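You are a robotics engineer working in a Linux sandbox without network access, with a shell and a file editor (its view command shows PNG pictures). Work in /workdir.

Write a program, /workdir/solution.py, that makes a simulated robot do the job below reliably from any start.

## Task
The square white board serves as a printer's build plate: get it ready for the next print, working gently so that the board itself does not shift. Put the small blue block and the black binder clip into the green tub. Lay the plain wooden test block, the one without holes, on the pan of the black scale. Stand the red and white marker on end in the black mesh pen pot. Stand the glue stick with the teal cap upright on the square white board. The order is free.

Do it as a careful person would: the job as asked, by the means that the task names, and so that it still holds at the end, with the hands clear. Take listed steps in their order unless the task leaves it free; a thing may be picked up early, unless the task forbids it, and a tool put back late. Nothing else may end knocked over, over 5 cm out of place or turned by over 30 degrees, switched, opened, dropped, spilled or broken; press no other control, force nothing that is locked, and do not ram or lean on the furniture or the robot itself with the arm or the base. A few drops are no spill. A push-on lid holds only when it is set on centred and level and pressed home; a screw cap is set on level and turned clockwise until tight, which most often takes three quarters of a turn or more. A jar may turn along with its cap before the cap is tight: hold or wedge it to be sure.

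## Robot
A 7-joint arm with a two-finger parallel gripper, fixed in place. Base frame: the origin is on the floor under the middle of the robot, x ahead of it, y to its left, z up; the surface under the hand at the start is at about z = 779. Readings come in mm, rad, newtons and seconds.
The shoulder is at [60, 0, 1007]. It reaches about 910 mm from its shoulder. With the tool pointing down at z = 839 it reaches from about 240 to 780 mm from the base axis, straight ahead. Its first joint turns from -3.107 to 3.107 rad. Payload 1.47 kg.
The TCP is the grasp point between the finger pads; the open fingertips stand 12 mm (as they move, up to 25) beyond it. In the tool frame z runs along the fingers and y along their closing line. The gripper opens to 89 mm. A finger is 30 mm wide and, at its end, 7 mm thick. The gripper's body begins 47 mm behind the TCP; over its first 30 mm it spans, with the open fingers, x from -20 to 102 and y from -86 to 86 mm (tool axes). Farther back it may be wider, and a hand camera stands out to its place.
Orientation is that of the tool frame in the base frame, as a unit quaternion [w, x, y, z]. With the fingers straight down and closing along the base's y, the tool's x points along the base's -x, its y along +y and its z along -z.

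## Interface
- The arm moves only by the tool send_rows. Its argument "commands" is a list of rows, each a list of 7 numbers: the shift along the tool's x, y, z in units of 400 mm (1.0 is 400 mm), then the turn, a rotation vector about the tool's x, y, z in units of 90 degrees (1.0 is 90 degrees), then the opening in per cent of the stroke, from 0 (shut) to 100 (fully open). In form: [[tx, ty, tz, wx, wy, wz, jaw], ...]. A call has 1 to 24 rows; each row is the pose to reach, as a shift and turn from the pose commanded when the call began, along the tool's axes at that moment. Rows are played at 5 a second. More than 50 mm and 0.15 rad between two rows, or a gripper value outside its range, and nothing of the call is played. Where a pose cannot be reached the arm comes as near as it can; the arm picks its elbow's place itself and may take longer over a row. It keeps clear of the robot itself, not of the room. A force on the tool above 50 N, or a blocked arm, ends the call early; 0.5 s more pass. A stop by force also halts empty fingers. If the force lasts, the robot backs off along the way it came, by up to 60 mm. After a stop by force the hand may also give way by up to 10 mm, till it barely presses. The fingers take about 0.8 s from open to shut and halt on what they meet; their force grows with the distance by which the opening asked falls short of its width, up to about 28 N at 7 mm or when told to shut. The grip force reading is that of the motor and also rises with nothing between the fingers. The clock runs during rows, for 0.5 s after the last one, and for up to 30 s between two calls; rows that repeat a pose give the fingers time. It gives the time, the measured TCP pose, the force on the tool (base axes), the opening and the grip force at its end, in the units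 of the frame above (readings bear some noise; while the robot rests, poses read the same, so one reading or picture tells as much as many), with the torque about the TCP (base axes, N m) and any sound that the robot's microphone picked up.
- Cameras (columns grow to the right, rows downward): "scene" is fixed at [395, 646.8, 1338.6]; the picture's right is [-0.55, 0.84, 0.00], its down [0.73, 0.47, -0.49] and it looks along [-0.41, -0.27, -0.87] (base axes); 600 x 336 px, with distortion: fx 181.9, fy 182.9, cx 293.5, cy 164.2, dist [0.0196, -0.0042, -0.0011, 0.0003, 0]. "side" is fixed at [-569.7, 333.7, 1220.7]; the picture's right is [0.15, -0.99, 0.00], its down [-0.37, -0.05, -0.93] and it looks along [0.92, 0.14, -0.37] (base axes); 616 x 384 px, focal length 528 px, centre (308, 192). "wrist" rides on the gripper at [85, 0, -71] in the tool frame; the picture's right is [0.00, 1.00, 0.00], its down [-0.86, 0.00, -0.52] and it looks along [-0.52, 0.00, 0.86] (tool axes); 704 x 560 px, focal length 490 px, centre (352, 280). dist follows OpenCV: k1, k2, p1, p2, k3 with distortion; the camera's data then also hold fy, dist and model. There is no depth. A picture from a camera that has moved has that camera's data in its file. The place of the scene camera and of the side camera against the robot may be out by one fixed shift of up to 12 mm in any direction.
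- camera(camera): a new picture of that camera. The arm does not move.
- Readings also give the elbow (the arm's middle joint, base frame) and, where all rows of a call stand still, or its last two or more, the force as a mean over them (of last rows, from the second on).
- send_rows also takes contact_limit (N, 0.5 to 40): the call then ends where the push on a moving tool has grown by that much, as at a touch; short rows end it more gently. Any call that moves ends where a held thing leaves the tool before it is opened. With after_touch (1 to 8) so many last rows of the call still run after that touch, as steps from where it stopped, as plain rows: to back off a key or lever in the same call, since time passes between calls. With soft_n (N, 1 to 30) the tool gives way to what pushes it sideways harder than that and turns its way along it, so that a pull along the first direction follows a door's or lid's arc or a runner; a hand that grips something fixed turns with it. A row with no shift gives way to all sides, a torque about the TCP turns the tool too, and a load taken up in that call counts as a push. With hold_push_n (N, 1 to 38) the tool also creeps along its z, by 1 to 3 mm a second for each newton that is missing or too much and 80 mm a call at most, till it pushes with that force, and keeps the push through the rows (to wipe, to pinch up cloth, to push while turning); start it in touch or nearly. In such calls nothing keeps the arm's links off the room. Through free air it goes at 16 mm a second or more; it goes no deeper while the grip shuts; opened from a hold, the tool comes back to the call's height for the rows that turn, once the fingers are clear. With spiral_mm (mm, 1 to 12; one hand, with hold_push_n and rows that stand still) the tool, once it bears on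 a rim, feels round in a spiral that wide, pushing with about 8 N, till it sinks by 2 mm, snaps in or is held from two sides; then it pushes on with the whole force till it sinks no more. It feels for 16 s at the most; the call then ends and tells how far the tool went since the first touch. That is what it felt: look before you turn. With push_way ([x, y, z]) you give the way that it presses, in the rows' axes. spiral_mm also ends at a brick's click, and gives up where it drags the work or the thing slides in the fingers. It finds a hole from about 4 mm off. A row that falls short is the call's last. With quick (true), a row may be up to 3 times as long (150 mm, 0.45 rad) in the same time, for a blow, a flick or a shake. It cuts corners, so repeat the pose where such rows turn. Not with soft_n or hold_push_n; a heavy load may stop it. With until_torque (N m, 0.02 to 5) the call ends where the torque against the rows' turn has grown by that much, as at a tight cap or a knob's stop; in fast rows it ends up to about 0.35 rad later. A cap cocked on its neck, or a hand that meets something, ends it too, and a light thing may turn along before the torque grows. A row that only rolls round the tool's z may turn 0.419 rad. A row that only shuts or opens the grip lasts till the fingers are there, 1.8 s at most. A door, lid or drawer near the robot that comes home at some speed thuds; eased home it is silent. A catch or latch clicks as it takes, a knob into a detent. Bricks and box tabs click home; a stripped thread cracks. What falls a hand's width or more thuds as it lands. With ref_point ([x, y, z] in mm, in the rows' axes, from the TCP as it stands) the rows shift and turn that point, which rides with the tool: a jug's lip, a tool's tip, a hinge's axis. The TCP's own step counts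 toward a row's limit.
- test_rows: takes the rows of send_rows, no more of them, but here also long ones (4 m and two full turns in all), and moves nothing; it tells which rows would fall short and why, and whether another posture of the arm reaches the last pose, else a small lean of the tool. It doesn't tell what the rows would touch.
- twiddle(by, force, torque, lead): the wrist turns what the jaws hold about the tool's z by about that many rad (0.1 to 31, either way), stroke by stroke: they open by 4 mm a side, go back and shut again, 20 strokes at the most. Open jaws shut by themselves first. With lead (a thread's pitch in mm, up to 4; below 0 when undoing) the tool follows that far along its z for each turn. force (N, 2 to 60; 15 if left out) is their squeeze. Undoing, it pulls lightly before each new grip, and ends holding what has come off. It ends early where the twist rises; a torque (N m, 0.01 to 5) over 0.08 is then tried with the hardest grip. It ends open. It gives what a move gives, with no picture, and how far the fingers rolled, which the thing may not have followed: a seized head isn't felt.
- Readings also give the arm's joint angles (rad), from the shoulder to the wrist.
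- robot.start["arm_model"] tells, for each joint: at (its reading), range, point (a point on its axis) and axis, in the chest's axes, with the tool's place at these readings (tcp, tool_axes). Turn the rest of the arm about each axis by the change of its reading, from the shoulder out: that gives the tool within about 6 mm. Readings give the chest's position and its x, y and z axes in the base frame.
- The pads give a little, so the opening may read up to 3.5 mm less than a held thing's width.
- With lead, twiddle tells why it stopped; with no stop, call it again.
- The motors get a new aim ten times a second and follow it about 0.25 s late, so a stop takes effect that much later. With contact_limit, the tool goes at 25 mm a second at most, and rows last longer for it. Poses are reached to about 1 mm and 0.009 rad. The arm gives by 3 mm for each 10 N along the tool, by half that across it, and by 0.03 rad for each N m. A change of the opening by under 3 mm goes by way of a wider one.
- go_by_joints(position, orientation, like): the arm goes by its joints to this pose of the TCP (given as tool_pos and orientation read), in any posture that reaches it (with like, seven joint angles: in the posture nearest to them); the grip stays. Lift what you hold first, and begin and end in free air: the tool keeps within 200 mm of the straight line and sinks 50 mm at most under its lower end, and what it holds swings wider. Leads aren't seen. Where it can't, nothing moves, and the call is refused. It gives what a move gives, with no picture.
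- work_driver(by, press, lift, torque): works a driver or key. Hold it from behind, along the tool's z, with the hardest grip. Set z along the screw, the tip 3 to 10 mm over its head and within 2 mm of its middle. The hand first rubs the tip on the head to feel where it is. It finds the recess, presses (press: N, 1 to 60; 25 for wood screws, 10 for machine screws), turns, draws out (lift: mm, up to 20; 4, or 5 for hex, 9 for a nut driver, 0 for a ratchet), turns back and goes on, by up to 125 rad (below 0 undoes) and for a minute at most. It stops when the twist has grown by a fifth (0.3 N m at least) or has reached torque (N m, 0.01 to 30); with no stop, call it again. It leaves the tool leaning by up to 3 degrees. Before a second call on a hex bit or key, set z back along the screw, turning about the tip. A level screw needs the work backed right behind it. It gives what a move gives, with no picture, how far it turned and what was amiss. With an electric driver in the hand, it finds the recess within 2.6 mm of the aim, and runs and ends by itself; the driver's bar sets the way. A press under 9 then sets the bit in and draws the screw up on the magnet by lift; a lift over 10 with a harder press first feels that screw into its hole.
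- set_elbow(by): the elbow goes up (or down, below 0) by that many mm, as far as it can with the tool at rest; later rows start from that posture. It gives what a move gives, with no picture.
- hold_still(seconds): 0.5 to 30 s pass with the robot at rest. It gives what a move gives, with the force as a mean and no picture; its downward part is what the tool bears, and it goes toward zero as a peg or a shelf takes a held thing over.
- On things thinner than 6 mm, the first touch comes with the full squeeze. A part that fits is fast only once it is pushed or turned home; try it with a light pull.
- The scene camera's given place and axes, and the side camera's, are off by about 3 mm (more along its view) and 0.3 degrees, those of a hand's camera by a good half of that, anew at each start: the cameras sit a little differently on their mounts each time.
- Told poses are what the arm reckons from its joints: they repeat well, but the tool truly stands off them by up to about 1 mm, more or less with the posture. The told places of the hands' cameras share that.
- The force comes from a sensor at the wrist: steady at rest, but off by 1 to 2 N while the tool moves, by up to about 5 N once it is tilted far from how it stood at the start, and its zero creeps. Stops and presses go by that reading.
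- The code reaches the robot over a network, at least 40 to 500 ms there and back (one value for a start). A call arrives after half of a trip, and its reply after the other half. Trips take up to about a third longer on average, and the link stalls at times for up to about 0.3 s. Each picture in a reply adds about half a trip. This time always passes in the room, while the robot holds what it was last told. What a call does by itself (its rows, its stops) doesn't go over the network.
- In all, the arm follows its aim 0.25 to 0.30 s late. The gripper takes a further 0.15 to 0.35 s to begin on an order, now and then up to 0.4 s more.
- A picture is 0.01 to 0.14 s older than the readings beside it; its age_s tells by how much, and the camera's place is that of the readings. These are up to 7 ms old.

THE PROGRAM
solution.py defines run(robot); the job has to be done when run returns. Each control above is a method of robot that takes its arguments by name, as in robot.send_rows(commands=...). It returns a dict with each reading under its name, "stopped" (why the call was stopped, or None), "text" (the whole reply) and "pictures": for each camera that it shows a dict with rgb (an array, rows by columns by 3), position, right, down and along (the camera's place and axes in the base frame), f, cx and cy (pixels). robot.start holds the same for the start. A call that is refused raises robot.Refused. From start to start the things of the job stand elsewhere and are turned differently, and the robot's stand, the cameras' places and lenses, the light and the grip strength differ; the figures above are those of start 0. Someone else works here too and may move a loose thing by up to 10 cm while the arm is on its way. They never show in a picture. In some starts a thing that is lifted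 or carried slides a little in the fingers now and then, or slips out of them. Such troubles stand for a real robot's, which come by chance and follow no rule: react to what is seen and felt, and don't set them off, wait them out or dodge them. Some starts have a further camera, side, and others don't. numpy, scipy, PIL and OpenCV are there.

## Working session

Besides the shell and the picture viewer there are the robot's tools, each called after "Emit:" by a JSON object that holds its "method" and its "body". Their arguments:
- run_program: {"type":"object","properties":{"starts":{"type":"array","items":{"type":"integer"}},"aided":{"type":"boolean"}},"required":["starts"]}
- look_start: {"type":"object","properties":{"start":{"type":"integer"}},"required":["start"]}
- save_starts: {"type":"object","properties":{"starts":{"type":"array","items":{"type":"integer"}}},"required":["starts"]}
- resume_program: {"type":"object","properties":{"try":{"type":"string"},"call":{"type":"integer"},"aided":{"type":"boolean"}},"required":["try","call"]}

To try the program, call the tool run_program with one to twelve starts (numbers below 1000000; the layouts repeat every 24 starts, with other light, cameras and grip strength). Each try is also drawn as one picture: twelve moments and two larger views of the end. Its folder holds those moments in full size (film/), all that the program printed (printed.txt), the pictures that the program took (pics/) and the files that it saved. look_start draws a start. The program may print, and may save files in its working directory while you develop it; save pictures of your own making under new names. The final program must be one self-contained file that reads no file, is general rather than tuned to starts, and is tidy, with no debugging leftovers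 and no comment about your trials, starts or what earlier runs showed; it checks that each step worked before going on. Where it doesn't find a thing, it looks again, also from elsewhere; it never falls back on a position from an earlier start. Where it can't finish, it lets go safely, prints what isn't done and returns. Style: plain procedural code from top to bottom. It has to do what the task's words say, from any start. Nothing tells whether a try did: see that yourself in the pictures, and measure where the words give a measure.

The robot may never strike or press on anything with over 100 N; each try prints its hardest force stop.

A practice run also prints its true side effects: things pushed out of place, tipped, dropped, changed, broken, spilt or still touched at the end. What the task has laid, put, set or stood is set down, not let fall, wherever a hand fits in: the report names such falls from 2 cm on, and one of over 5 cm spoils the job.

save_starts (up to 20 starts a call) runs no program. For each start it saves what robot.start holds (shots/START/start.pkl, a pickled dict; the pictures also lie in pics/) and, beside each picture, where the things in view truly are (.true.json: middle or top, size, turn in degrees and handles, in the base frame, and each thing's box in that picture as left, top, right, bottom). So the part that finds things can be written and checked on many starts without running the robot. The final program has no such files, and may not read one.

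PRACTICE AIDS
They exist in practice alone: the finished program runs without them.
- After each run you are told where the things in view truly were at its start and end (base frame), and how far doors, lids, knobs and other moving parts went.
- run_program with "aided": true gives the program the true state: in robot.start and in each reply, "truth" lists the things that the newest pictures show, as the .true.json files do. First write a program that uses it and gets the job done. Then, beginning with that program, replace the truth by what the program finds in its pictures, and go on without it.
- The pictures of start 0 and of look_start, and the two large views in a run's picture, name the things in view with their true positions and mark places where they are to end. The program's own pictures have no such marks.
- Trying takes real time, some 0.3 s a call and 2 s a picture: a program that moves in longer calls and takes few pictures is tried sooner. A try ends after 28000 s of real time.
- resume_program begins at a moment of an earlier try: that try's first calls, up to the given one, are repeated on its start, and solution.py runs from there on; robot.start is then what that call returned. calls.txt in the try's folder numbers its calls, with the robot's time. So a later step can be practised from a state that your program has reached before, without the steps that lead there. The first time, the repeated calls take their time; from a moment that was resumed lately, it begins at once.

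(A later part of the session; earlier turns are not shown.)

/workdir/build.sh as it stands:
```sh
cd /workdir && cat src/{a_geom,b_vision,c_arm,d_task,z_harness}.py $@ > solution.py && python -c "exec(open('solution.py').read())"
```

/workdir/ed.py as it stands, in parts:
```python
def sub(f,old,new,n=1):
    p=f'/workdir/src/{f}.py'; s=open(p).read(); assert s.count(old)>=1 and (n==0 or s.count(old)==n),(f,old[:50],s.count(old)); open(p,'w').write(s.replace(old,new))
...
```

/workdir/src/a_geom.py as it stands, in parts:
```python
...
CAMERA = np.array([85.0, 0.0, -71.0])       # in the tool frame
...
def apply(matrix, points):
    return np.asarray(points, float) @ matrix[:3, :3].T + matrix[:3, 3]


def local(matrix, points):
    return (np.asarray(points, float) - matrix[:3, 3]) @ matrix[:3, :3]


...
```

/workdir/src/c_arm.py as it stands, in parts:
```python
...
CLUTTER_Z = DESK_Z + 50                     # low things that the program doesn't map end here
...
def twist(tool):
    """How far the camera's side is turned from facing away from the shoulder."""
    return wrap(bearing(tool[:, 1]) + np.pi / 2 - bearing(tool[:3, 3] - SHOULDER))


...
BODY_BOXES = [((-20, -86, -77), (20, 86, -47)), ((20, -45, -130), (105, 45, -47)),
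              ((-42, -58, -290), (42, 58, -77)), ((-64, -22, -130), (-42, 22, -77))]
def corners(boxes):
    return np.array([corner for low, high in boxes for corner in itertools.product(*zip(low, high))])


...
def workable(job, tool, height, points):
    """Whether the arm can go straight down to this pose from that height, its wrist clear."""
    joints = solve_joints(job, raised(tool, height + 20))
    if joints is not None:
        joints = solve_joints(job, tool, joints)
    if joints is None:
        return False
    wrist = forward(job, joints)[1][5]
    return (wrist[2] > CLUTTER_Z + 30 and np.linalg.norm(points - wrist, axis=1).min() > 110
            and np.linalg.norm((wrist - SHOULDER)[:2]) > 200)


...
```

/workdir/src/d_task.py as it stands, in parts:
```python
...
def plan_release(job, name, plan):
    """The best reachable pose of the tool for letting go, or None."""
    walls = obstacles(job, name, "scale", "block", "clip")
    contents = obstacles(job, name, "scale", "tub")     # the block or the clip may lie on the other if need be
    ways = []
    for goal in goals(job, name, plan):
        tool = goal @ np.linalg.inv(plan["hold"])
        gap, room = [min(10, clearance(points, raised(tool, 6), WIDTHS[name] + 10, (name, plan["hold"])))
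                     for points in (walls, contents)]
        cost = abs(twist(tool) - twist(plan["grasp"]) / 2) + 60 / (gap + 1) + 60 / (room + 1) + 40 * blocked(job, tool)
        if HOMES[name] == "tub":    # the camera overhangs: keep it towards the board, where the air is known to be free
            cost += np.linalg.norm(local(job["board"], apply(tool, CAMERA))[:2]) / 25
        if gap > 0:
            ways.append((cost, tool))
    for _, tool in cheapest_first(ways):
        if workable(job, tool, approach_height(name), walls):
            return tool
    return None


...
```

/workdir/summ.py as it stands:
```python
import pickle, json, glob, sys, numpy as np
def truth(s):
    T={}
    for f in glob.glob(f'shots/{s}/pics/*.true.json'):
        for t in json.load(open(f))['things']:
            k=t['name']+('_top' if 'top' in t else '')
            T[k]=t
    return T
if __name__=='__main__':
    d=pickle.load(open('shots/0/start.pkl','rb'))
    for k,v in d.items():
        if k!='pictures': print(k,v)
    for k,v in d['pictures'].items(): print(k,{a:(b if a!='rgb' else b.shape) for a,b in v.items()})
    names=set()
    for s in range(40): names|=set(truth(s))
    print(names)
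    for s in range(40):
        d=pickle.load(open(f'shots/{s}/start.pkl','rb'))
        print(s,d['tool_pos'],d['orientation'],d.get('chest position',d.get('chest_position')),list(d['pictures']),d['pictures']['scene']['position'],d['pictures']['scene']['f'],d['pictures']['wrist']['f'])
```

```bash
cd /workdir && sed -n 331,800p src/d_task.py; cat src/z_harness.py src/z_faults.py
```

```text
        if gap > 0:
            plan = {"grasp": tool, "hold": hold, "opening": WIDTHS[name] + slack, "aside": aside}
            ways.append((cost + 2 * (20 - slack) + 10 * max(0, 8 - gap) + 100 * blocked(job, tool), plan))
    for cost, plan in cheapest_first(ways):
        if any(np.allclose(plan["hold"], hold) for hold in dead_ends) or not workable(job, plan["grasp"], HOVER, points):
            continue
        plan["release"] = plan_release(job, name, plan)
        if plan["release"] is not None:
            LOG(name, 'cost', cost, 'lean/roll', np.degrees(np.arcsin(plan["grasp"][2, :2])), plan["opening"])
            return plan
        dead_ends.append(plan["hold"])
    LOG('NO PLAN', name)
    return None


# ----------------------------------------------------------------- the job

def still_there(job, name):
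    value = contrast(take_picture(job), name, job["things"][name])
    LOG('still' if value is None or value > 0.08 else 'GONE', name, value)
    return value is None or value > 0.08


def reach_down(job, name, tool):
    """Bring the open fingers round the thing; for a low one, feel for what it lies on."""
    if stands(name, job["things"][name]):
        free = not touch_down(job, tool, 0)
    else:
        touch_down(job, tool, 28)
        LOG('touch', job["tool"][2, 3] - tool[2, 3])
        free = job["tool"][2, 3] - tool[2, 3] < 7
        go_straight(job, raised(job["tool"], 1.5 + fingertip(WIDTHS[name]) - fingertip(job["jaw"])))
    if not free:
        job["blocked"].append(tool)
        LOG('BLOCKED', name)
    return free


def pick_up(job, name, plan, watchful):
    """Take the thing and lift it; whether it is in the hand."""
    above = raised(plan["grasp"], HOVER)
    job["jaw"] = plan["opening"]
    if not travel(job, above) or watchful and not still_there(job, name):
        return False
    if reach_down(job, name, plan["grasp"]) and (not watchful or still_there(job, name)):
        set_jaw(job, 0)
        if 0.35 * WIDTHS[name] < job["opening"] < WIDTHS[name] + 7:
            job["held"] = name, plan["hold"]
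        else:
            LOG('BAD WIDTH', name, job["opening"])
            set_jaw(job, plan["opening"])
    back_off(job, above)
    return bool(job["held"])


def let_go(job):
    name, hold = job["held"]
    job["things"][name], job["held"] = job["tool"] @ hold, None
    set_jaw(job, job["opening"] + 10)


def set_down(job, name, plan):
    """Carry the held thing to its place, and let go if it comes to rest there."""
    tool = plan["release"]
    above = raised(tool, approach_height(name))
    if name == "marker" and not plan["aside"]:      # turned upright low over the board
        spot = (job["tool"][:3, 3] + job["board"][:3, 3]) / 2
        swung = pose(yaw=bearing(spot) - bearing(tool[:3, 3])) @ raised(tool, HOVER)
        swung[:2, 3] = spot[:2]
        travel(job, swung)
    if not (job["held"] and travel(job, above) and job["held"]):
        return
    touched = touch_down(job, tool, 15)
    LOG('set down', name, job["tool"][2, 3] - tool[2, 3])
    if job["held"] and touched and job["tool"][2, 3] - tool[2, 3] < 28:
        let_go(job)
    elif job["held"]:
        job["blocked"].append(tool)
        LOG('BLOCKED', name)
    back_off(job, above)


def put_back(job, tool):
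    """Free the hand: set the held thing down at this pose, or else below where it is."""
    travel(job, raised(tool, HOVER))
    if job["held"]:
        above, (name, hold) = job["tool"], job["held"]
        touch_down(job, raised(above, BOARD_Z - foot_level(name, above @ hold)), 30)
        if job["held"]:
            let_go(job)
        back_off(job, above)


def bring_home(job, name):
    """Move the thing to its home, starting over when it is moved, missed or slips; whether it is there."""
    last, job["blocked"] = None, []
    for _ in range(6):
        LOG('=====', name)
        home_found = find_bare_spots(job) if name == "glue" else find(job, HOMES[name])
        if not (home_found and find(job, name)):
            return False
        plan = plan_move(job, name, aside=False) or plan_move(job, name, aside=True)
        if plan is None:
            return False
        # A thing that seemed gone but is found unmoved doesn't show well in the hand's shadow.
        spot = middle(name, job["things"][name])
        watchful, last = last is None or np.linalg.norm(spot - last) > 6, spot
        if pick_up(job, name, plan, watchful):
            last = None
            set_down(job, name, plan)
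            if job["held"]:
                put_back(job, plan["grasp"])
            elif is_home(job, name):
                return True
    return False


def work_through(job, names):
    """Bring these things home, coming back to those that others were in the way of."""
    for name in names * 2:
        if name in job["undone"] and bring_home(job, name):
            job["undone"].remove(name)


def run(robot):
    job = {"robot": robot, "arm": {key: np.array(value) for key, value in robot.start["arm_model"].items()},
           "chest": np.array(robot.start["chest position"]), "white": np.full(3, 200.0), "trim": np.zeros(3),
           "things": {}, "held": None, "jaw": STROKE, "undone": list(HOMES)}
    note(job, robot.start)
    try:
        if survey(job):
            work_through(job, ["clip", "block", "wood", "marker"])
            for _ in range(2):
                work_through(job, list(HOMES))
                LOG('===== final check')
                job["undone"] = [name for name in HOMES if not is_home(job, name)]
                if not job["undone"]:
                    break
    except robot.Refused as refusal:
        print("The robot refused a move:", refusal)
        if job["held"]:
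            with contextlib.suppress(robot.Refused):
                put_back(job, job["tool"])
    for name in job["undone"]:
        print("Not done:", LABELS[name])


# ---- practice harness
import json as _json, time as _time
np.set_printoptions(suppress=True)
_N = {'small block eraser': 'block', 'binder clip': 'clip', 'wooden stop block': 'wood', 'marker pen': 'marker', 'glue stick': 'glue',
      'pen pot': 'pot', 'small parts tub': 'tub', 'kitchen scale pan': 'scale', 'square work board': 'board'}
_lines = []; _calls = []; _last = {}; _T = {'things': {}}
def LOG(*a):
    _lines.append(' '.join(str(np.round(x, 2)) if isinstance(x, (float, np.ndarray, np.floating)) else str(x) for x in a))
def TRUTH(job, r):
    for t in r['truth']:
        n = _N.get(t['name'])
        if not n: continue
        c = t.get('centre', t.get('top')); a = t['yaw'] * DEG
        z = 760 if n == 'scale' else t['foot_top_z'][0] if 'foot_top_z' in t else c[2] - (4 if n == 'pot' else 18)
        P = pose((c[0], c[1], z), a)
        if n == 'clip': P = P @ pose((0, -16, 0), np.pi / 2)
        if n == 'scale': P = P @ pose((0, -18, 0))
        if n in LYING and t['foot_top_z'][1] - z < 40: P = P @ LYING[n]
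        if n == 'board': job['board'] = raised(P, 6)
        else: job['things'][n] = P
def CHECK(name, at, *more):
    t = _T['things'].get(name); e = ''
    if t is not None:
        c = lambda P: apply(P, (SHAPES[name].min(0) + SHAPES[name].max(0)) / 2)
        ax = 2 if name in LYING and not stands(name, at) else 0
        a = wrap(bearing(at[:, ax]) - bearing(t[:, ax]))
        a = 0 if name == 'pot' or stands(name, at) else wrap(2 * a) / 2 if name in ('block', 'wood', 'tub') else a
        d = c(at) - c(t); e = f"{'BIGERR' if np.linalg.norm(d) > (15 if isinstance(more[0], str) else 6) or abs(a) > .15 and not isinstance(more[0], str) else 'err'} {d.round(1).tolist()} {a / DEG:.0f}"
    LOG('found', name, middle(name, at).round(), e, *more)
class _Spy:
    def __init__(s, robot):
        s.r = robot; s.start = robot.start; s.Refused = robot.Refused; s.n = 0; s.rec('start', {}, robot.start)
    def rec(s, name, kw, r):
        e = {k: v for k, v in r.items() if k not in ('pictures', 'text', 'arm_model', 'truth')}
        e['call'] = name; e['n'] = s.n
        e['truth'] = {_N[t['name']]: t for t in r.get('truth', []) if t['name'] in _N and (t['name'] != 'pen pot' or 'top' in t)}
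        _calls.append(e); TRUTH(_T, {'truth': list(e['truth'].values())})
        if 'tool_pos' in r:
            LOG(f"  #{s.n} {name} {len(kw.get('commands', []))} t{r['clock']} {r['tool_pos']} o{r['opening']} F{r['contact_force']} q{np.round(r['joint angles'], 1).tolist()}", (r['stopped'] or '')[:90], [l for l in r['text'].split('\n') if 'sound' in l or 'hear' in l] or '')
        elif name == 'test_rows':
            if 'every' not in r['text']: LOG(f"  #{s.n} test", r['text'][:300])
        else: LOG(f"  #{s.n} {name} pic{sum(c['call'] == 'camera' for c in _calls)}")
        for k, t in e['truth'].items():
            v = np.array([*t.get('centre', t.get('top')), t['yaw'], t.get('tilt', 0)])
            if k not in _last or np.abs(v - _last[k]).max() > 1.5:
                _last[k] = v; LOG('      true', k, v.astype(int).tolist())
    def __getattr__(s, name):
        def call(**kw):
            try: r = getattr(s.r, name)(**kw)
            except s.Refused as e:
                LOG('  REFUSED', name, str(e)[:200]); raise
            s.n += 1; s.rec(name, kw, r); return r
        return call
_run = run
def run(robot):
    t0 = _time.process_time()
    try: _run(_Spy(robot))
    finally:
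        LOG('cpu', _time.process_time() - t0)
        open('log.txt', 'w').write('\n'.join(_lines) + '\n'); _json.dump(_calls, open('calls.json', 'w'), default=lambda o: np.asarray(o).tolist())


# ---- practice only: drop things on purpose
class _Faulty:
    def __init__(s, robot):
        s.r = robot; s.start = robot.start; s.Refused = robot.Refused; s.open = 89; s.count = None; s.left = 6
        s.rng = np.random.default_rng(int(robot.start['pictures']['wrist']['rgb'][::9, ::9].sum())); s.again = False
    def __getattr__(s, name): return getattr(s.r, name)
    def send_rows(s, commands, **kw):
        holding = commands[0][6] == 0 and s.open > 4 and s.shut
        s.shut = commands[0][6] == 0
        if not holding: s.count = None
        elif s.count is None:
            s.count = int(s.rng.integers(2, 34)) if s.left and s.rng.random() < (0.3 if s.again else 0.9) else 9999
            s.again = False
        if holding and not kw and s.count < len(commands):
            k = s.count; rows = [list(r) for r in commands[:k + 3]]
            for r in rows[k:]: r[6] = (s.open + 10) / 0.89
            s.r.send_rows(commands=rows); s.r.send_rows(commands=[[0] * 6 + [rows[-1][6]]])
            r = dict(s.r.send_rows(commands=[[0] * 7] * 2)); r['stopped'] = 'INJECTED the held thing left the tool'
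            s.left -= 1; s.count = None; s.again = True
        else:
            if holding: s.count = max(0, s.count - len(commands))
            r = s.r.send_rows(commands=commands, **kw)
        s.open = r['opening']; return r
_spied = run
def run(robot): _spied(_Faulty(robot))
```

```bash
cd /workdir && cat plantest.py ed.py judge.py pic.py && bash build.sh && time python plantest.py 2>&1 | tail -130
```

```text
exec(open('solution.py').read())
import pickle,time,sys
from summ import truth
class Fake:
    Refused=KeyError
    def __init__(s,job): s.job=job; s.rows=0; s.bad=0; s.zmax=0; s.near=999
    def test_rows(s,commands): return {'text':''}
    def go_by_joints(s,**k): raise KeyError
    def send_rows(s,commands,**kw):
        j=s.job; q=j['joints']; prev=j['tool']
        for r in commands:
            T=pose(np.array(r[:3])*400); T[:3,:3]=Rotation.from_rotvec(np.array(r[3:6])*np.pi/2).as_matrix(); T=j['tool']@T
            assert np.linalg.norm(T[:3,3]-prev[:3,3])<49 and np.linalg.norm(turn_between(prev,T))<.145; prev=T
            n=solve_joints(j,T,q); s.bad+=n is None; q=q if n is None else n
            s.near=min(s.near,clearance(SHARP,T,j['opening']))
            if j['held'] and not kw: s.rows+=1; s.zmax=max(s.zmax,foot_level(j['held'][0],T@j['held'][1]))
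        x,y,z,w=Rotation.from_matrix(T[:3,:3]).as_quat()
        return {'tool_pos':T[:3,3],'orientation':[w,x,y,z],'joint angles':q,'opening':max(r[6]*.89,20),'stopped':'touch' if kw else None}
def setup(s):
    global SHARP
    st=pickle.load(open(f'shots/{s}/start.pkl','rb'))
    job={"arm": {k: np.array(v) for k, v in st["arm_model"].items()},"chest": np.array(st["chest position"]), "things": {}, "held": None, "jaw": STROKE,'blocked':[]}
    note(job,st); TRUTH(job,{'truth':list(truth(s).values())})
    job['spots']=apply(job['board'],[(55,0,0),(-55,0,0),(0,50,0),(40,40,0),(-40,40,0)])
    SHARP=apply(job['board']@pose((-495,-181,-25),-7*DEG),np.vstack([loop(90,78,z) for z in range(0,161,20)]))
    return job
if __name__=='__main__':
  for s in range(24):
    job=setup(s); out=[]; t0=time.time(); near=999
    for name in HOMES:
        F=job['robot']=Fake(job); job['jaw']=89
        travel(job,view_pose(middle(name,job['things'][name]),300,0,25))
        p=plan_move(job,name,False)
        if p is None: out.append(name+' NONE'); continue
        _lines.clear(); job['jaw']=p['opening']; travel(job,raised(p['grasp'],HOVER)); job['held']=name,p['hold']; job['jaw']=0; set_down(job,name,p)
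        d=lambda T:f"{np.degrees(np.arcsin(T[2,0])):.0f}/{np.degrees(twist(T)):.0f}"
        g=clearance(obstacles(job,name,"scale"),raised(p["release"],6),WIDTHS[name]+10,(name,p['hold']))
        out.append(f"{name[0]} {d(p['grasp'])}>{d(p['release'])} "+(f"g{g:.0f} " if g<12 else '')+f"n{F.rows}"+(f" w{forward(job,solve_joints(job,p[chr(114)+"elease"]))[1][4:6,2].round()}" if name=="marker" else "")+' BAD'*(F.bad>0)+' HIGH'*('NOT LOW' in _lines)+' HELD'*bool(job['held']))
        job['things'][name]=p['release']@p['hold']; job['held']=None; near=min(near,F.near)
    print(s,'|'.join(out).replace('-0/','0/'),'sh',int(near),round(time.time()-t0))
def sub(f,old,new,n=1):
    p=f'/workdir/src/{f}.py'; s=open(p).read(); assert s.count(old)>=1 and (n==0 or s.count(old)==n),(f,old[:50],s.count(old)); open(p,'w').write(s.replace(old,new))
def fn(f,name,new):
    import re
    p=f'/workdir/src/{f}.py'; s=open(p).read(); i=s.index(f'def {name}('); m=re.search(r'\n\n\n(?=\S)',s[i:]); j=i+m.start()+1 if m else len(s)
    open(p,'w').write(s[:i]+new.strip('\n')+'\n'+s[j:] if new else s[:i]+s[j+2:])
"""judge.py runs/NNN : digest of log + truth verdict (aided runs)"""
import sys,glob,json,re,numpy as np
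for d in sorted(glob.glob(sys.argv[1]+'*')):
    C=json.load(open(d+'/calls.json')); T={}
    for c in C: T.update(c['truth'])
    bad=[]
    if T:
        P=lambda n:np.array(T[n].get('centre',T[n].get('top')))
        def loc(n,h): a=-np.radians(T[h]['yaw']); v=P(n)-P(h); return np.array([v[0]*np.cos(a)-v[1]*np.sin(a),v[0]*np.sin(a)+v[1]*np.cos(a),v[2]])
        for n,h,lim in (('clip','tub',(50,36,25)),('block','tub',(50,36,25)),('wood','scale',(35,35,10)),('marker','pot',(30,30,72)),('glue','board',(120,120,53))):
            if n not in T or h not in T or (np.abs(loc(n,h))>lim).any() or n in('glue','marker') and loc(n,h)[2]<48: bad.append(n)
    L=[l.strip() for l in open(d+'/log.txt')]
    ev=[l[:70] for l in L if not l.startswith('#') and re.search('BIGERR|GONE|BLOCKED|NO PLAN|SLIP|BAD|NOT |REFUSED',l)]
    ev+=[l[-95:] for l in L if l.startswith('#') and 'stopped' in l and 'as much as' not in l and 'left the tool' not in l]
    out=[]
    for e in ev:
        if out and out[-1][0]==e: out[-1][1]+=1
        else: out.append([e,1])
    errs=[np.hypot(*eval(m)[:2]) for l in L if 'hint' not in l for m in re.findall(r'err (\[.*?\])',l)]
    print(d[5:],'FAIL '+str(bad) if bad else 'ok' if T else '?',[c['clock'] for c in C if 'clock' in c][-1],sum(c['call']=='camera' for c in C),'pics',[l for l in L if l.startswith('trim')],'err',np.round(np.median(errs or [0]),1),'\n    '+' | '.join(e+(f' x{n}' if n>1 else '') for e,n in out)[:int(sys.argv[2]) if len(sys.argv)>2 else 700] if out else '')
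"""pic.py cols width run:k,k,k ... -> v/a.jpg (gamma brightened, optional :crop)"""
import sys,glob,cv2,numpy as np
from mont import mont
ims=[];lab=[]
for a in sys.argv[3:]:
    d,ks,*crop=a.split(':'); fs=sorted(glob.glob(f'runs/{d}/pics/*_wrist.png'),key=lambda f:int(f.split('/')[-1].split('_')[0]))
    for k in ks.split(','):
        im=cv2.imread(fs[int(k)])
        if crop: h=int(crop[0]); im=im[280-h*4//5:280+h*4//5,352-h:352+h]
        ims.append(np.uint8(255*(im/255)**.75)); lab.append(d[4:]+' '+k)
mont(ims,'v/a.jpg',int(sys.argv[1]),int(sys.argv[2]),lab)
0 c 0/-18>0/-115 g7 n28|b 0/59>0/-25 g5 n14|w 25/69>25/24 n15|m -5/-20>85/-55 n41 w[990. 990.] HIGH|g 10/0>10/1 n18 sh 57 3
1 c 0/39>0/-95 g7 n32|b 0/-88>0/-4 g5 n24|w 18/-84>18/-29 n16|m -5/-112>85/-60 n44 w[985. 985.] HIGH|g 20/0>20/2 n24 sh 46 3
2 c 0/-16>0/-28 g7 n26|b 0/62>0/-122 g5 n33|w 18/72>18/41 n16|m -5/177>85/87 n46 w[989. 989.]|g 0/0>0/-1 n16 sh 33 3
3 c 0/-77>0/-4 g7 n30|b 0/59>0/-98 g5 n28|w 25/69>25/24 n15|m -5/-14>85/-7 n20 w[875. 875.] BAD HIGH|g 0/0>0/-1 n22 BAD sh 44 3
4 c 0/-73>0/-126 g7 n27|b 0/62>0/-37 g5 n17|w 31/71>31/-4 n16|m -5/27>85/41 n41 w[990. 990.]|g 10/0>10/1 n17 sh 110 3
5 c 0/87>0/-87 g7 n31|b 0/66>0/-176 g5 n47|w 25/75>25/-2 n16|m -5/31>85/71 n48 w[989. 989.] HIGH|g 20/0>20/0 n21 sh 42 3
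6 c 0/-7>0/-95 g7 n18|b 0/82>0/-7 g5 n18|w 25/83>25/25 n15|m -5/-160>85/-82 n43 w[978. 978.]|g 0/0>0/5 n12 sh 49 3
7 c 0/-1>0/-97 g7 n29|b 0/59>0/172 g5 n28|w 25/69>25/24 n15|m -5/44>85/68 n45 w[989. 989.] HIGH|g 20/135>20/68 n22 sh 47 4
8 c 0/64>0/-50 g7 n19|b 0/59>0/-142 g5 n39|w 25/69>25/24 n15|m 3/-21>87/-79 g10 n46 w[958. 958.]|g 20/0>20/-1 n15 sh 36 3
9 c 0/20>0/-46 g7 n19|b 0/62>0/-137 g5 n36|w 18/72>18/41 n16|m -5/96>85/57 n40 w[990. 990.]|g 0/0>0/-1 n23 sh 68 3
10 c 0/53>0/-106 g7 n26|b 0/62>0/-19 g5 n16|w 18/72>18/41 n16|m -5/28>85/88 n50 w[992. 992.]|g 20/0>20/-1 n35 BAD sh 90 3
11 c 0/17>0/-144 g7 n30|b 0/59>0/-56 g5 n21|w 25/69>25/24 n15|m -5/15>85/21 n43 w[993. 993.]|g 20/0>20/1 n20 sh 68 3
12 c 0/10>0/-127 g7 n23|b 0/55>0/-40 g5 n15|w 18/66>18/36 n16|m -5/19>85/99 n54 w[993. 993.]|g 0/0>0/-1 n19 sh 74 3
13 c 0/-75>0/-4 g7 n29|b 0/66>0/-98 g5 n29|w 25/75>25/-2 n16|m 3/-11>87/-73 g10 n49 w[958. 958.] HIGH|g 0/0>0/0 n30 sh 16 3
14 c 0/31>0/-123 g7 n26|b 0/62>0/-36 g5 n16|w 31/71>31/-4 n16|m -5/138>85/73 n39 w[977. 977.]|g 10/0>10/-0 n24 sh 117 3
15 c 0/86>0/-161 g7 n43|b 0/62>0/-74 g5 n22|w 18/72>18/41 n15|m -5/24>85/87 n51 w[991. 991.]|g 0/0>0/-2 n19 sh 49 3
16 c 0/60>0/-48 g7 n18|b 0/65>0/-139 g5 n39|w 25/74>25/28 n15|m 3/25>87/69 g10 n48 w[958. 958.] HIGH|g 0/0>0/2 n26 sh 56 3
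17 c 0/16>0/-87 g7 n21|b 0/66>0/2 g5 n18|w 25/75>25/-2 n16|m -5/-36>85/-67 n43 w[988. 988.]|g 20/0>20/-1 n17 sh 0 3
18 c 0/84>0/-110 g7 n33|b 0/55>0/-20 g5 n13|w 18/66>18/36 n15|m -5/2>85/69 n43 w[990. 990.]|g 0/0>0/0 n16 sh 78 3
19 c 0/29>0/-55 g7 n28|b 0/62>0/-149 g5 n39|w 18/72>18/41 n16|m -5/75>85/51 n41 w[990. 990.]|g 0/0>0/1 n25 sh 65 3
20 c 0/51>0/-58 g7 n23|b 0/65>0/-149 g5 n39|w 25/74>25/13 n16|m -5/-16>85/-85 n49 w[990. 990.] HIGH|g 0/0>0/-0 n14 sh 32 3
21 c 0/55>0/-109 g7 n31|b 0/59>0/-22 g5 n14|w 25/69>25/24 n15|m -5/-41>85/-65 n36 w[989. 989.]|g 0/0>0/1 n25 sh 83 3
22 c 0/-21>0/-53 g7 n27|b 0/62>0/-144 g5 n40|w 31/71>31/-4 n16|m -5/18>85/35 n41 w[991. 991.]|g 38/0>38/-0 n22 sh 65 3
23 c 0/-43>0/-119 g7 n27|b 0/62>0/-29 g5 n16|w 31/71>31/-4 n16 HIGH|m -5/-4>85/67 n45 w[989. 989.]|g 10/0>10/0 n23 sh 104 3
real	1m16.360s
user	1m15.608s
sys	0m0.079s
```

View /workdir/start0/pics/000_scene.png

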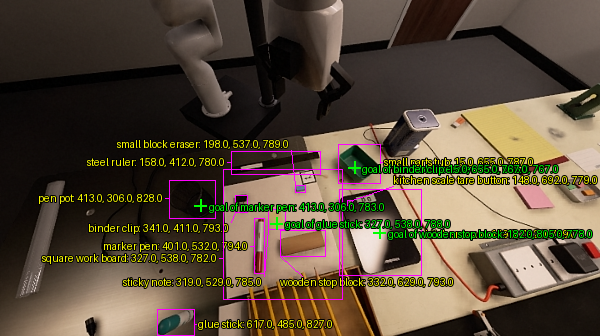

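```bash
cd /workdir && python - <<'E'
from ed import *
sub('c_arm','wrist[2] > CLUTTER_Z + 30','wrist[2] > CLUTTER_Z + 70')
sub('d_task','''            cost += np.linalg.norm(local(job["board"], apply(tool, CAMERA))[:2]) / 25''','''            cost += np.abs(local(job["board"], apply(tool, corners(BODY_BOXES)))[:, :2]).max() / 5''')
sub('d_task','''# the camera overhangs: keep it towards the board, where the air is known to be free''','''# the hand overhangs: keep it towards the board, where the air is known to be free''')
sub('d_task','''cost = abs(twist(tool) - twist(plan["grasp"]) / 2) +''','''cost = 2 * abs(twist(tool) - twist(plan["grasp"]) / 2) +''')
sub('z_faults','s.left = 6','s.left = 6; s.shut = False')
E
sed -i 's/n=solve_joints(j,T,q); s.bad+=n is None;/n=solve_joints(j,T,q); s.bad+=n is None; (n is None and VERB and print("  bad",j["held"] and j["held"][0],T[:3,3].round(),q.round(2)));/; s/^class Fake:/VERB=True\nclass Fake:/' plantest.py
bash build.sh && time python plantest.py 2>&1 | tail -130
```

```text
0 c 0/-18>0/-115 g7 n28|b 0/59>0/-23 g5 n15|w 25/69>25/24 n15|m -5/-20>85/-55 n41 w[990. 990.] HIGH|g 10/0>10/1 n18 sh 47 3
1 c 0/39>0/-95 g7 n32|b 0/-88>0/-3 g5 n24|w 18/-84>18/-29 n16|m -5/-112>85/-60 n44 w[985. 985.] HIGH|g 20/0>20/2 n24 sh 29 3
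2 c 0/-16>0/-28 g7 n26|b 0/62>0/-122 g5 n33|w 18/72>18/41 n16|m -5/177>85/87 n46 w[989. 989.]|g 0/0>0/-1 n16 sh 33 3
3 c 0/-77>0/175 g7 n62|b 0/59>0/-98 g5 n28|w 25/69>25/24 n15|m -5/-14>85/-22 n39 w[993. 993.]|g 0/0>0/-1 n22 sh 60 3
4 c 0/-73>0/-127 g7 n28|b 0/62>0/-34 g5 n17|w 31/71>31/-4 n16|m -5/27>85/41 n41 w[990. 990.]|g 10/0>10/1 n17 sh 96 3
5 c 0/87>0/96 g7 n19|b 0/66>0/-176 g5 n47|w 25/75>25/-2 n16|m -5/31>85/71 n48 w[989. 989.] HIGH|g 20/0>20/0 n21 sh 42 3
6 c 0/-7>0/-95 g7 n18|b 0/82>0/-6 g5 n17|w 25/83>25/25 n15|m -5/-160>85/-82 n43 w[978. 978.]|g 0/0>0/5 n12 sh 27 3
7 c 0/-1>0/-97 g7 n29|b 0/59>0/172 g5 n28|w 25/69>25/24 n15|m -5/44>85/68 n45 w[989. 989.] HIGH|g 20/135>20/68 n22 sh 47 4
8 c 0/64>0/-50 g7 n19|b 0/59>0/-142 g5 n39|w 25/69>25/24 n15|m 3/-21>87/-79 g10 n46 w[958. 958.]|g 20/0>20/-1 n15 sh 36 3
9 c 0/20>0/-46 g7 n19|b 0/62>0/-137 g5 n36|w 18/72>18/41 n16|m -5/96>85/57 n40 w[990. 990.]|g 0/0>0/-1 n23 sh 68 3
  bad None [ 826. -145.  984.] [-0.16  1.01 -0.34  0.57  0.54  1.26 -0.28]
  bad None [ 833. -137.  969.] [-0.16  1.01 -0.34  0.57  0.54  1.26 -0.28]
  bad None [ 837. -134.  954.] [-0.16  1.01 -0.34  0.57  0.54  1.26 -0.28]
10 c 0/53>0/-107 g7 n26|b 0/62>0/163 g5 n27|w 18/72>18/41 n16|m -5/28>85/88 n49 w[992. 992.]|g 20/0>20/-1 n30 BAD sh 80 3
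11 c 0/17>0/37 g7 n14|b 0/59>0/-56 g5 n21|w 25/69>25/24 n15|m -5/15>85/21 n43 w[993. 993.]|g 20/0>20/1 n20 sh 63 3
12 c 0/10>0/-127 g7 n23|b 0/55>0/-36 g5 n15|w 18/66>18/36 n16|m -5/19>85/99 n54 w[993. 993.]|g 0/0>0/-1 n19 sh 49 3
13 c 0/-75>0/176 g7 n63|b 0/66>0/-98 g5 n29|w 25/75>25/-2 n16|m 3/-11>87/-73 g10 n48 w[958. 958.] HIGH|g 0/0>0/0 n30 sh 34 3
14 c 0/31>0/-123 g7 n26|b 0/62>0/-36 g5 n16|w 31/71>31/-4 n16|m -5/138>85/73 n39 w[977. 977.]|g 10/0>10/-0 n24 sh 117 3
15 c 0/86>0/20 g7 n24|b 0/62>0/106 g5 n19|w 18/72>18/41 n17|m -5/24>85/87 n52 w[991. 991.]|g 0/0>0/-2 n19 sh 44 3
16 c 0/60>0/-48 g7 n18|b 0/65>0/-139 g5 n39|w 25/74>25/28 n15|m 3/25>87/69 g10 n48 w[958. 958.] HIGH|g 0/0>0/2 n26 sh 56 3
17 c 0/16>0/-87 g7 n21|b 0/66>0/-178 g5 n46|w 25/75>25/-2 n16|m -5/-36>85/-67 n43 w[988. 988.]|g 20/0>20/-1 n17 sh 46 3
18 c 0/84>0/-110 g7 n33|b 0/55>0/-20 g5 n13|w 18/66>18/36 n15|m -5/2>85/69 n43 w[990. 990.]|g 0/0>0/0 n16 sh 78 3
19 c 0/29>0/-55 g7 n28|b 0/62>0/-149 g5 n39|w 18/72>18/41 n16|m -5/75>85/51 n41 w[990. 990.]|g 0/0>0/1 n25 sh 65 3
20 c 0/51>0/-58 g7 n23|b 0/65>0/-149 g5 n39|w 25/74>25/13 n16|m -5/-16>85/-85 n49 w[990. 990.] HIGH|g 0/0>0/-0 n14 sh 32 3
21 c 0/55>0/-110 g7 n31|b 0/59>0/-20 g5 n14|w 25/69>25/24 n15|m -5/-41>85/-65 n36 w[989. 989.]|g 0/0>0/1 n25 sh 66 3
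22 c 0/-21>0/-53 g7 n27|b 0/62>0/-144 g5 n40|w 31/71>31/-4 n16|m -5/18>85/35 n41 w[991. 991.]|g 38/0>38/-0 n22 sh 65 3
23 c 0/-43>0/-120 g7 n27|b 0/62>0/-27 g5 n16|w 31/71>31/-4 n16 HIGH|m -5/-4>85/67 n45 w[989. 989.]|g 10/0>10/0 n23 sh 93 3
real	1m13.354s
user	1m13.069s
sys	0m0.075s
```

```bash
cd /workdir && bash build.sh && grep -n "CLUTTER_Z + 70\|hand overhangs" solution.py && ls runs | tail -3
```

```text
534:    return (wrist[2] > CLUTTER_Z + 70 and np.linalg.norm(points - wrist, axis=1).min() > 110
992:        if HOMES[name] == "tub":    # the hand overhangs: keep it towards the board, where the air is known to be free
008_start119
008_start4
008_start5
```

Emit:
{"method": "run_program", "body": {"starts": [117,112,123,130,133,137,142,127], "aided": true}}

```text
start 117: the program ran to its end; ended at 580 s after 365 calls; force stops 0; side effects: none; picture: runs/009_start117/film.png
truly, at the start (base frame, mm): small block eraser middle [198.0, 537.0, 789.0], turned -45.0 degrees; small parts tub middle [-9.0, 600.0, 787.0], turned -104.0 degrees; binder clip middle [225.0, 609.0, 793.0], turned -139.0 degrees; wooden stop block middle [332.0, 629.0, 793.0], turned -45.0 degrees; kitchen scale pan top [182.0, 805.0, 778.0], turned -45.0 degrees; marker pen middle [312.0, 424.0, 794.0], turned -165.0 degrees; pen pot top [392.0, 305.0, 783.0], turned 145.0 degrees; glue stick middle [470.0, 223.0, 827.0], turned -155.0 degrees; square work board middle [327.0, 538.0, 782.0], turned -44.0 degrees; steel ruler middle [158.0, 412.0, 780.0], turned -44.0 degrees; pen pot middle [392.0, 305.0, 828.0], turned 145.0 degrees; sticky note middle [319.0, 529.0, 785.0], turned -39.0 degrees; kitchen scale tare button middle [148.0, 692.0, 779.0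], slid to -0.0 (shut 0.0, open 2.0)
truly, at the end (base frame, mm): small block eraser middle [-3.0, 626.0, 768.0], turned -103.0 degrees; small parts tub middle [-9.0, 600.0, 787.0], turned -104.0 degrees; binder clip middle [-8.0, 592.0, 772.0], turned 76.0 degrees; wooden stop block middle [182.0, 803.0, 786.0], turned -75.0 degrees; kitchen scale pan top [182.0, 805.0, 778.0], turned -45.0 degrees; marker pen middle [389.0, 308.0, 850.0], turned -21.0 degrees; pen pot top [392.0, 305.0, 783.0], turned 145.0 degrees; glue stick middle [381.0, 540.0, 833.0], turned -123.0 degrees; square work board middle [327.0, 538.0, 782.0], turned -44.0 degrees; pen pot middle [392.0, 305.0, 828.0], turned 145.0 degrees; sticky note middle [319.0, 529.0, 785.0], turned -39.0 degrees; unsharpened pencil middle [543.0, 655.0, 820.0], turned -126.0 degrees; unsharpened pencil middle [521.0, 682.0, 820.0], turned -126.0 degrees; unsharpened pencil middle [496.0, 702.0, 820.0], turned -126.0 degrees; unsharpened pencil middle [474.0, 724.0, 820.0], turned -126.0 degrees; unsharpened pencil middle [449.0, 742.0, 820.0], turned -126.0 degrees
truly, parts that move: kitchen scale tare button slides from 0 (shut) to 2 (open) mm: -0 at the start, -0 to -0 on the way, -0 at the end

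start 112: the program ran to its end; ended at 439 s after 331 calls; force stops 0; side effects: none; picture: runs/009_start112/film.png
truly, at the start (base frame, mm): small block eraser middle [570.0, 240.0, 789.0], turned -90.0 degrees; small parts tub middle [532.0, 442.0, 787.0], turned -94.0 degrees; binder clip middle [643.0, 238.0, 793.0], turned -9.0 degrees; wooden stop block middle [730.0, 210.0, 793.0], turned -90.0 degrees; kitchen scale pan top [748.0, 440.0, 778.0], turned -90.0 degrees; marker pen middle [726.0, 47.0, 794.0], turned -149.0 degrees; pen pot top [443.0, -48.0, 783.0], turned -166.0 degrees; glue stick middle [543.0, -171.0, 827.0], turned -130.0 degrees; square work board middle [662.0, 149.0, 782.0], turned -89.0 degrees; steel ruler middle [453.0, 179.0, 780.0], turned -90.0 degrees; sharpener rotor middle [473.0, 641.0, 874.0], turned to -0.0 degrees (shut 0.0, open 360.0)
truly, at the end (base frame, mm): small block eraser middle [535.0, 473.0, 768.0], turned 85.0 degrees; small parts tub middle [532.0, 442.0, 787.0], turned -94.0 degrees; binder clip middle [536.0, 435.0, 772.0], turned -94.0 degrees; wooden stop block middle [748.0, 439.0, 786.0], turned -135.0 degrees; kitchen scale pan top [748.0, 440.0, 778.0], turned -90.0 degrees; marker pen middle [444.0, -41.0, 850.0], turned 54.0 degrees; pen pot top [443.0, -48.0, 783.0], turned -166.0 degrees; glue stick middle [670.0, 99.0, 833.0], turned -101.0 degrees; square work board middle [662.0, 149.0, 782.0], turned -89.0 degrees; sticky note middle [650.0, 148.0, 785.0], turned -84.0 degrees; pen pot middle [443.0, -48.0, 828.0], turned -166.0 degrees; unsharpened pencil middle [897.0, 79.0, 820.0], turned -171.0 degrees; unsharpened pencil middle [900.0, 113.0, 820.0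], turned -171.0 degrees; thick cable connector middle [634.0, -224.0, 788.0], turned 27.0 degrees; unsharpened pencil middle [898.0, 145.0, 820.0], turned -171.0 degrees; unsharpened pencil middle [897.0, 176.0, 820.0], turned -171.0 degrees
truly, parts that move: sharpener rotor turns from 0 (shut) to 360 (open) degrees: -0 at the start, -0 to -0 on the way, -0 at the end; kitchen scale tare button slides from 0 (shut) to 2 (open) mm: -0 at the start, -0 to -0 on the way, -0 at the end

start 123: the program ran to its end; ended at 605 s after 413 calls; force stops 0; side effects: none; picture: runs/009_start123/film.png
truly, at the start (base frame, mm): small block eraser middle [198.0, 537.0, 789.0], turned -45.0 degrees; small parts tub middle [-15.0, 603.0, 787.0], turned -178.0 degrees; binder clip middle [423.0, 544.0, 793.0], turned 68.0 degrees; wooden stop block middle [332.0, 629.0, 793.0], turned -45.0 degrees; kitchen scale pan top [182.0, 805.0, 778.0], turned -45.0 degrees; marker pen middle [336.0, 406.0, 794.0], turned -140.0 degrees; pen pot top [506.0, 395.0, 783.0], turned 125.0 degrees; glue stick middle [517.0, 282.0, 827.0], turned 135.0 degrees; square work board middle [327.0, 538.0, 782.0], turned -44.0 degrees; thick black cable middle [434.0, 108.0, 753.0]; thick cable connector middle [571.0, 255.0, 788.0], turned 72.0 degrees; thin black lead middle [513.0, 14.0, 727.0]; pen pot middle [506.0, 395.0, 828.0], turned 125.0 degrees; thin lead connector middle [652.0, 199.0, 784.0], turned 75.0 degrees; plastic film roll middle [708.0, 0.0, 790.0]; steel ruler middle [158.0, 412.0, 780.0], turned -44.0 degrees
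truly, at the end (base frame, mm): small block eraser middle [-44.0, 602.0, 768.0], turned -178.0 degrees; small parts tub middle [-15.0, 603.0, 787.0], turned -178.0 degrees; binder clip middle [-9.0, 604.0, 772.0], turned 2.0 degrees; wooden stop block middle [181.0, 804.0, 786.0], turned -76.0 degrees; kitchen scale pan top [182.0, 805.0, 778.0], turned -45.0 degrees; marker pen middle [504.0, 398.0, 850.0], turned 8.0 degrees; pen pot top [506.0, 395.0, 783.0], turned 125.0 degrees; glue stick middle [386.0, 531.0, 833.0], turned 161.0 degrees; square work board middle [327.0, 538.0, 782.0], turned -44.0 degrees; pen pot middle [506.0, 395.0, 828.0], turned 125.0 degrees; sticky note middle [319.0, 529.0, 785.0], turned -39.0 degrees; unsharpened pencil middle [543.0, 655.0, 820.0], turned -126.0 degrees; unsharpened pencil middle [521.0, 682.0, 820.0], turned -126.0 degrees; unsharpened pencil middle [496.0, 702.0, 820.0], turned -126.0 degrees; unsharpened pencil middle [474.0, 724.0, 820.0], turned -126.0 degrees; thick cable connector middle [571.0, 255.0, 788.0], turned 72.0 degrees
truly, parts that move: kitchen scale tare button slides from 0 (shut) to 2 (open) mm: -0 at the start, -0 to -0 on the way, -0 at the end

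start 130: the program ran to its end; ended at 557 s after 334 calls; force stops 0; side effects: none; picture: runs/009_start130/film.png
truly, at the start (base frame, mm): small block eraser middle [520.0, 240.0, 789.0], turned -90.0 degrees; small parts tub middle [358.0, 426.0, 787.0], turned -143.0 degrees; binder clip middle [505.0, 32.0, 793.0], turned 149.0 degrees; wooden stop block middle [680.0, 210.0, 793.0], turned -90.0 degrees; kitchen scale pan top [698.0, 440.0, 778.0], turned -90.0 degrees; marker pen middle [629.0, 58.0, 794.0], turned 36.0 degrees; pen pot top [370.0, -60.0, 783.0], turned 59.0 degrees; glue stick middle [840.0, -135.0, 827.0], turned -179.0 degrees; square work board middle [612.0, 149.0, 782.0], turned -89.0 degrees; shavings bin middle [410.0, 653.0, 859.0], turned -96.0 degrees; electric pencil sharpener middle [423.0, 641.0, 840.0], turned -96.0 degrees; small barrel plug middle [414.0, 587.0, 781.0], turned -6.0 degrees
truly, at the end (base frame, mm): small block eraser middle [381.0, 444.0, 768.0], turned 38.0 degrees; small parts tub middle [358.0, 426.0, 787.0], turned -143.0 degrees; binder clip middle [352.0, 421.0, 772.0], turned 37.0 degrees; wooden stop block middle [698.0, 439.0, 786.0], turned -105.0 degrees; kitchen scale pan top [698.0, 440.0, 778.0], turned -90.0 degrees; marker pen middle [369.0, -59.0, 850.0], turned 66.0 degrees; pen pot top [370.0, -60.0, 783.0], turned 59.0 degrees; glue stick middle [663.0, 175.0, 833.0], turned -152.0 degrees; square work board middle [612.0, 149.0, 782.0], turned -89.0 degrees; sticky note middle [600.0, 148.0, 785.0], turned -84.0 degrees; unsharpened pencil middle [847.0, 79.0, 820.0], turned -171.0 degrees; unsharpened pencil middle [850.0, 113.0, 820.0], turned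 -171.0 degrees; unsharpened pencil middle [848.0, 145.0, 820.0], turned -171.0 degrees; unsharpened pencil middle [847.0, 176.0, 820.0], turned -171.0 degrees; unsharpened pencil middle [842.0, 207.0, 820.0], turned -171.0 degrees; sharpened pencil middle [837.0, 239.0, 820.0], turned -171.0 degrees
truly, parts that move: kitchen scale tare button slides from 0 (shut) to 2 (open) mm: -0 at the start, -0 to -0 on the way, -0 at the end

start 133: the program ran to its end; ended at 509 s after 303 calls; force stops 0; side effects: none; picture: runs/009_start133/film.png
truly, at the start (base frame, mm): small block eraser middle [268.0, 538.0, 789.0], turned -45.0 degrees; small parts tub middle [8.0, 598.0, 787.0], turned 0.0 degrees; binder clip middle [378.0, 395.0, 793.0], turned 64.0 degrees; wooden stop block middle [403.0, 629.0, 793.0], turned -45.0 degrees; kitchen scale pan top [253.0, 805.0, 778.0], turned -45.0 degrees; marker pen middle [504.0, 496.0, 794.0], turned -144.0 degrees; pen pot top [373.0, 211.0, 783.0], turned -51.0 degrees; glue stick middle [468.0, 156.0, 827.0], turned 63.0 degrees; square work board middle [398.0, 538.0, 782.0], turned -44.0 degrees; pen pot middle [373.0, 211.0, 828.0], turned -51.0 degrees; steel ruler middle [229.0, 412.0, 780.0], turned -44.0 degrees; sticky note middle [390.0, 529.0, 785.0], turned -39.0 degrees; thick cable connector middle [642.0, 255.0, 788.0], turned 72.0 degrees; thick black cable middle [505.0, 108.0, 753.0]
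truly, at the end (base frame, mm): small block eraser middle [-23.0, 599.0, 768.0], turned 179.0 degrees; small parts tub middle [8.0, 598.0, 787.0], turned 0.0 degrees; binder clip middle [15.0, 602.0, 772.0], turned 0.0 degrees; wooden stop block middle [254.0, 805.0, 786.0], turned -106.0 degrees; kitchen scale pan top [253.0, 805.0, 778.0], turned -45.0 degrees; marker pen middle [371.0, 213.0, 850.0], turned -49.0 degrees; pen pot top [373.0, 211.0, 783.0], turned -51.0 degrees; glue stick middle [393.0, 598.0, 833.0], turned 103.0 degrees; square work board middle [398.0, 538.0, 782.0], turned -44.0 degrees; sticky note middle [390.0, 529.0, 785.0], turned -39.0 degrees; unsharpened pencil middle [614.0, 655.0, 820.0], turned -126.0 degrees; unsharpened pencil middle [591.0, 682.0, 820.0], turned -126.0 degrees; unsharpened pencil middle [567.0, 702.0, 820.0], turned -126.0 degrees; unsharpened pencil middle [545.0, 724.0, 820.0], turned -126.0 degrees; unsharpened pencil middle [519.0, 742.0, 820.0], turned -126.0 degrees; sharpened pencil middle [493.0, 761.0, 820.0], turned -126.0 degrees
truly, parts that move: sharpener rotor turns from 0 (shut) to 360 (open) degrees: -0 at the start, -0 to -0 on the way, -0 at the end; kitchen scale tare button slides from 0 (shut) to 2 (open) mm: -0 at the start, -0 to -0 on the way, -0 at the end

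start 137: the program ran to its end; ended at 532 s after 323 calls; force stops 0; side effects: none; picture: runs/009_start137/film.png
truly, at the start (base frame, mm): small block eraser middle [268.0, 538.0, 789.0], turned -45.0 degrees; small parts tub middle [6.0, 590.0, 787.0], turned 97.0 degrees; binder clip middle [343.0, 572.0, 793.0], turned 170.0 degrees; wooden stop block middle [403.0, 629.0, 793.0], turned -45.0 degrees; kitchen scale pan top [253.0, 805.0, 778.0], turned -45.0 degrees; marker pen middle [416.0, 425.0, 794.0], turned 11.0 degrees; pen pot top [484.0, 194.0, 783.0], turned 50.0 degrees; glue stick middle [665.0, 470.0, 827.0], turned -29.0 degrees; square work board middle [398.0, 538.0, 782.0], turned -44.0 degrees; steel ruler middle [229.0, 412.0, 780.0], turned -44.0 degrees; electric pencil sharpener middle [-84.0, 752.0, 840.0], turned -51.0 degrees; shavings bin middle [-102.0, 752.0, 859.0], turned -51.0 degrees; kitchen scale tare button middle [218.0, 692.0, 779.0], slid to -0.0 (shut 0.0, open 2.0); sticky note middle [390.0, 529.0, 785.0], turned -39.0 degrees
truly, at the end (base frame, mm): small block eraser middle [2.0, 618.0, 768.0], turned 96.0 degrees; small parts tub middle [6.0, 590.0, 787.0], turned 97.0 degrees; binder clip middle [8.0, 583.0, 772.0], turned 96.0 degrees; wooden stop block middle [252.0, 804.0, 786.0], turned -90.0 degrees; kitchen scale pan top [253.0, 805.0, 778.0], turned -45.0 degrees; marker pen middle [481.0, 195.0, 850.0], turned -23.0 degrees; pen pot top [484.0, 194.0, 783.0], turned 50.0 degrees; glue stick middle [398.0, 596.0, 833.0], turned -6.0 degrees; square work board middle [398.0, 538.0, 782.0], turned -44.0 degrees; sticky note middle [390.0, 529.0, 785.0], turned -39.0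 degrees; unsharpened pencil middle [614.0, 655.0, 820.0], turned -126.0 degrees; unsharpened pencil middle [591.0, 682.0, 820.0], turned -126.0 degrees; unsharpened pencil middle [567.0, 702.0, 820.0], turned -126.0 degrees; unsharpened pencil middle [545.0, 724.0, 820.0], turned -126.0 degrees; unsharpened pencil middle [519.0, 742.0, 820.0], turned -126.0 degrees; sharpened pencil middle [493.0, 761.0, 820.0], turned -126.0 degrees
truly, parts that move: kitchen scale tare button slides from 0 (shut) to 2 (open) mm: -0 at the start, -0 to -0 on the way, -0 at the end; bin handle turns from 0 (shut) to 150 (open) degrees: -0 at the start, -0 to -0 on the way, -0 at the end

start 142: the program ran to its end; ended at 368 s after 290 calls; force stops 0; side effects: none; picture: runs/009_start142/film.png
truly, at the start (base frame, mm): small block eraser middle [233.0, 573.0, 789.0], turned -45.0 degrees; small parts tub middle [62.0, 672.0, 787.0], turned -53.0 degrees; binder clip middle [475.0, 573.0, 793.0], turned -56.0 degrees; wooden stop block middle [368.0, 665.0, 793.0], turned -45.0 degrees; kitchen scale pan top [218.0, 840.0, 778.0], turned -45.0 degrees; marker pen middle [406.0, 474.0, 794.0], turned 73.0 degrees; pen pot top [479.0, 354.0, 783.0], turned -92.0 degrees; glue stick middle [720.0, 522.0, 827.0], turned 71.0 degrees; square work board middle [362.0, 573.0, 782.0], turned -44.0 degrees; steel ruler middle [194.0, 447.0, 780.0], turned -45.0 degrees; sticky note middle [355.0, 564.0, 785.0], turned -39.0 degrees; pen pot middle [479.0, 354.0, 828.0], turned -92.0 degrees
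truly, at the end (base frame, mm): small block eraser middle [45.0, 695.0, 768.0], turned 127.0 degrees; small parts tub middle [62.0, 672.0, 787.0], turned -53.0 degrees; binder clip middle [66.0, 666.0, 772.0], turned -53.0 degrees; wooden stop block middle [219.0, 839.0, 786.0], turned -75.0 degrees; kitchen scale pan top [218.0, 840.0, 778.0], turned -45.0 degrees; marker pen middle [478.0, 357.0, 850.0], turned 74.0 degrees; pen pot top [479.0, 354.0, 783.0], turned -92.0 degrees; glue stick middle [402.0, 610.0, 833.0], turned 93.0 degrees; square work board middle [362.0, 573.0, 782.0], turned -44.0 degrees; sticky note middle [355.0, 564.0, 785.0], turned -39.0 degrees; unsharpened pencil middle [579.0, 690.0, 820.0], turned -126.0 degrees; unsharpened pencil middle [556.0, 717.0, 820.0], turned -126.0 degrees; pen pot middle [479.0, 354.0, 828.0], turned -92.0 degrees; unsharpened pencil middle [532.0, 737.0, 820.0], turned -126.0 degrees; unsharpened pencil middle [510.0, 759.0, 820.0], turned -126.0 degrees; unsharpened pencil middle [484.0, 778.0, 820.0], turned -126.0 degrees
truly, parts that move: kitchen scale tare button slides from 0 (shut) to 2 (open) mm: -0 at the start, -0 to -0 on the way, -0 at the end

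start 127: the program ran to its end; ended at 514 s after 334 calls; force stops 0; side effects: none; picture: runs/009_start127/film.png
truly, at the start (base frame, mm): small block eraser middle [198.0, 537.0, 789.0], turned -45.0 degrees; small parts tub middle [-9.0, 631.0, 787.0], turned -92.0 degrees; binder clip middle [363.0, 376.0, 793.0], turned 140.0 degrees; wooden stop block middle [332.0, 629.0, 793.0], turned -45.0 degrees; kitchen scale pan top [182.0, 805.0, 778.0], turned -45.0 degrees; marker pen middle [432.0, 506.0, 794.0], turned 101.0 degrees; pen pot top [420.0, 252.0, 783.0], turned 161.0 degrees; glue stick middle [317.0, 209.0, 827.0], turned -58.0 degrees; square work board middle [327.0, 538.0, 782.0], turned -44.0 degrees; steel ruler middle [158.0, 412.0, 780.0], turned -44.0 degrees; pen pot middle [420.0, 252.0, 828.0], turned 161.0 degrees; sticky note middle [319.0, 529.0, 785.0], turned -39.0 degrees
truly, at the end (base frame, mm): small block eraser middle [-9.0, 661.0, 768.0], turned 88.0 degrees; small parts tub middle [-10.0, 632.0, 787.0], turned -92.0 degrees; binder clip middle [-9.0, 625.0, 772.0], turned 88.0 degrees; wooden stop block middle [182.0, 805.0, 786.0], turned -75.0 degrees; kitchen scale pan top [182.0, 805.0, 778.0], turned -45.0 degrees; marker pen middle [419.0, 253.0, 850.0], turned 97.0 degrees; pen pot top [420.0, 252.0, 783.0], turned 161.0 degrees; glue stick middle [378.0, 563.0, 833.0], turned -104.0 degrees; square work board middle [327.0, 538.0, 782.0], turned -44.0 degrees; unsharpened pencil middle [543.0, 655.0, 820.0], turned -126.0 degrees; sticky note middle [319.0, 529.0, 785.0], turned -39.0 degrees; unsharpened pencil middle [521.0, 682.0, 820.0], turned -126.0 degrees; unsharpened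 pencil middle [496.0, 702.0, 820.0], turned -126.0 degrees; unsharpened pencil middle [474.0, 724.0, 820.0], turned -126.0 degrees; unsharpened pencil middle [449.0, 742.0, 820.0], turned -126.0 degrees; pen pot middle [420.0, 252.0, 828.0], turned 161.0 degrees
truly, parts that move: sharpener rotor turns from 0 (shut) to 360 (open) degrees: -0 at the start, -0 to -0 on the way, -0 at the end; kitchen scale tare button slides from 0 (shut) to 2 (open) mm: -0 at the start, -0 to -0 on the way, -0 at the end
```

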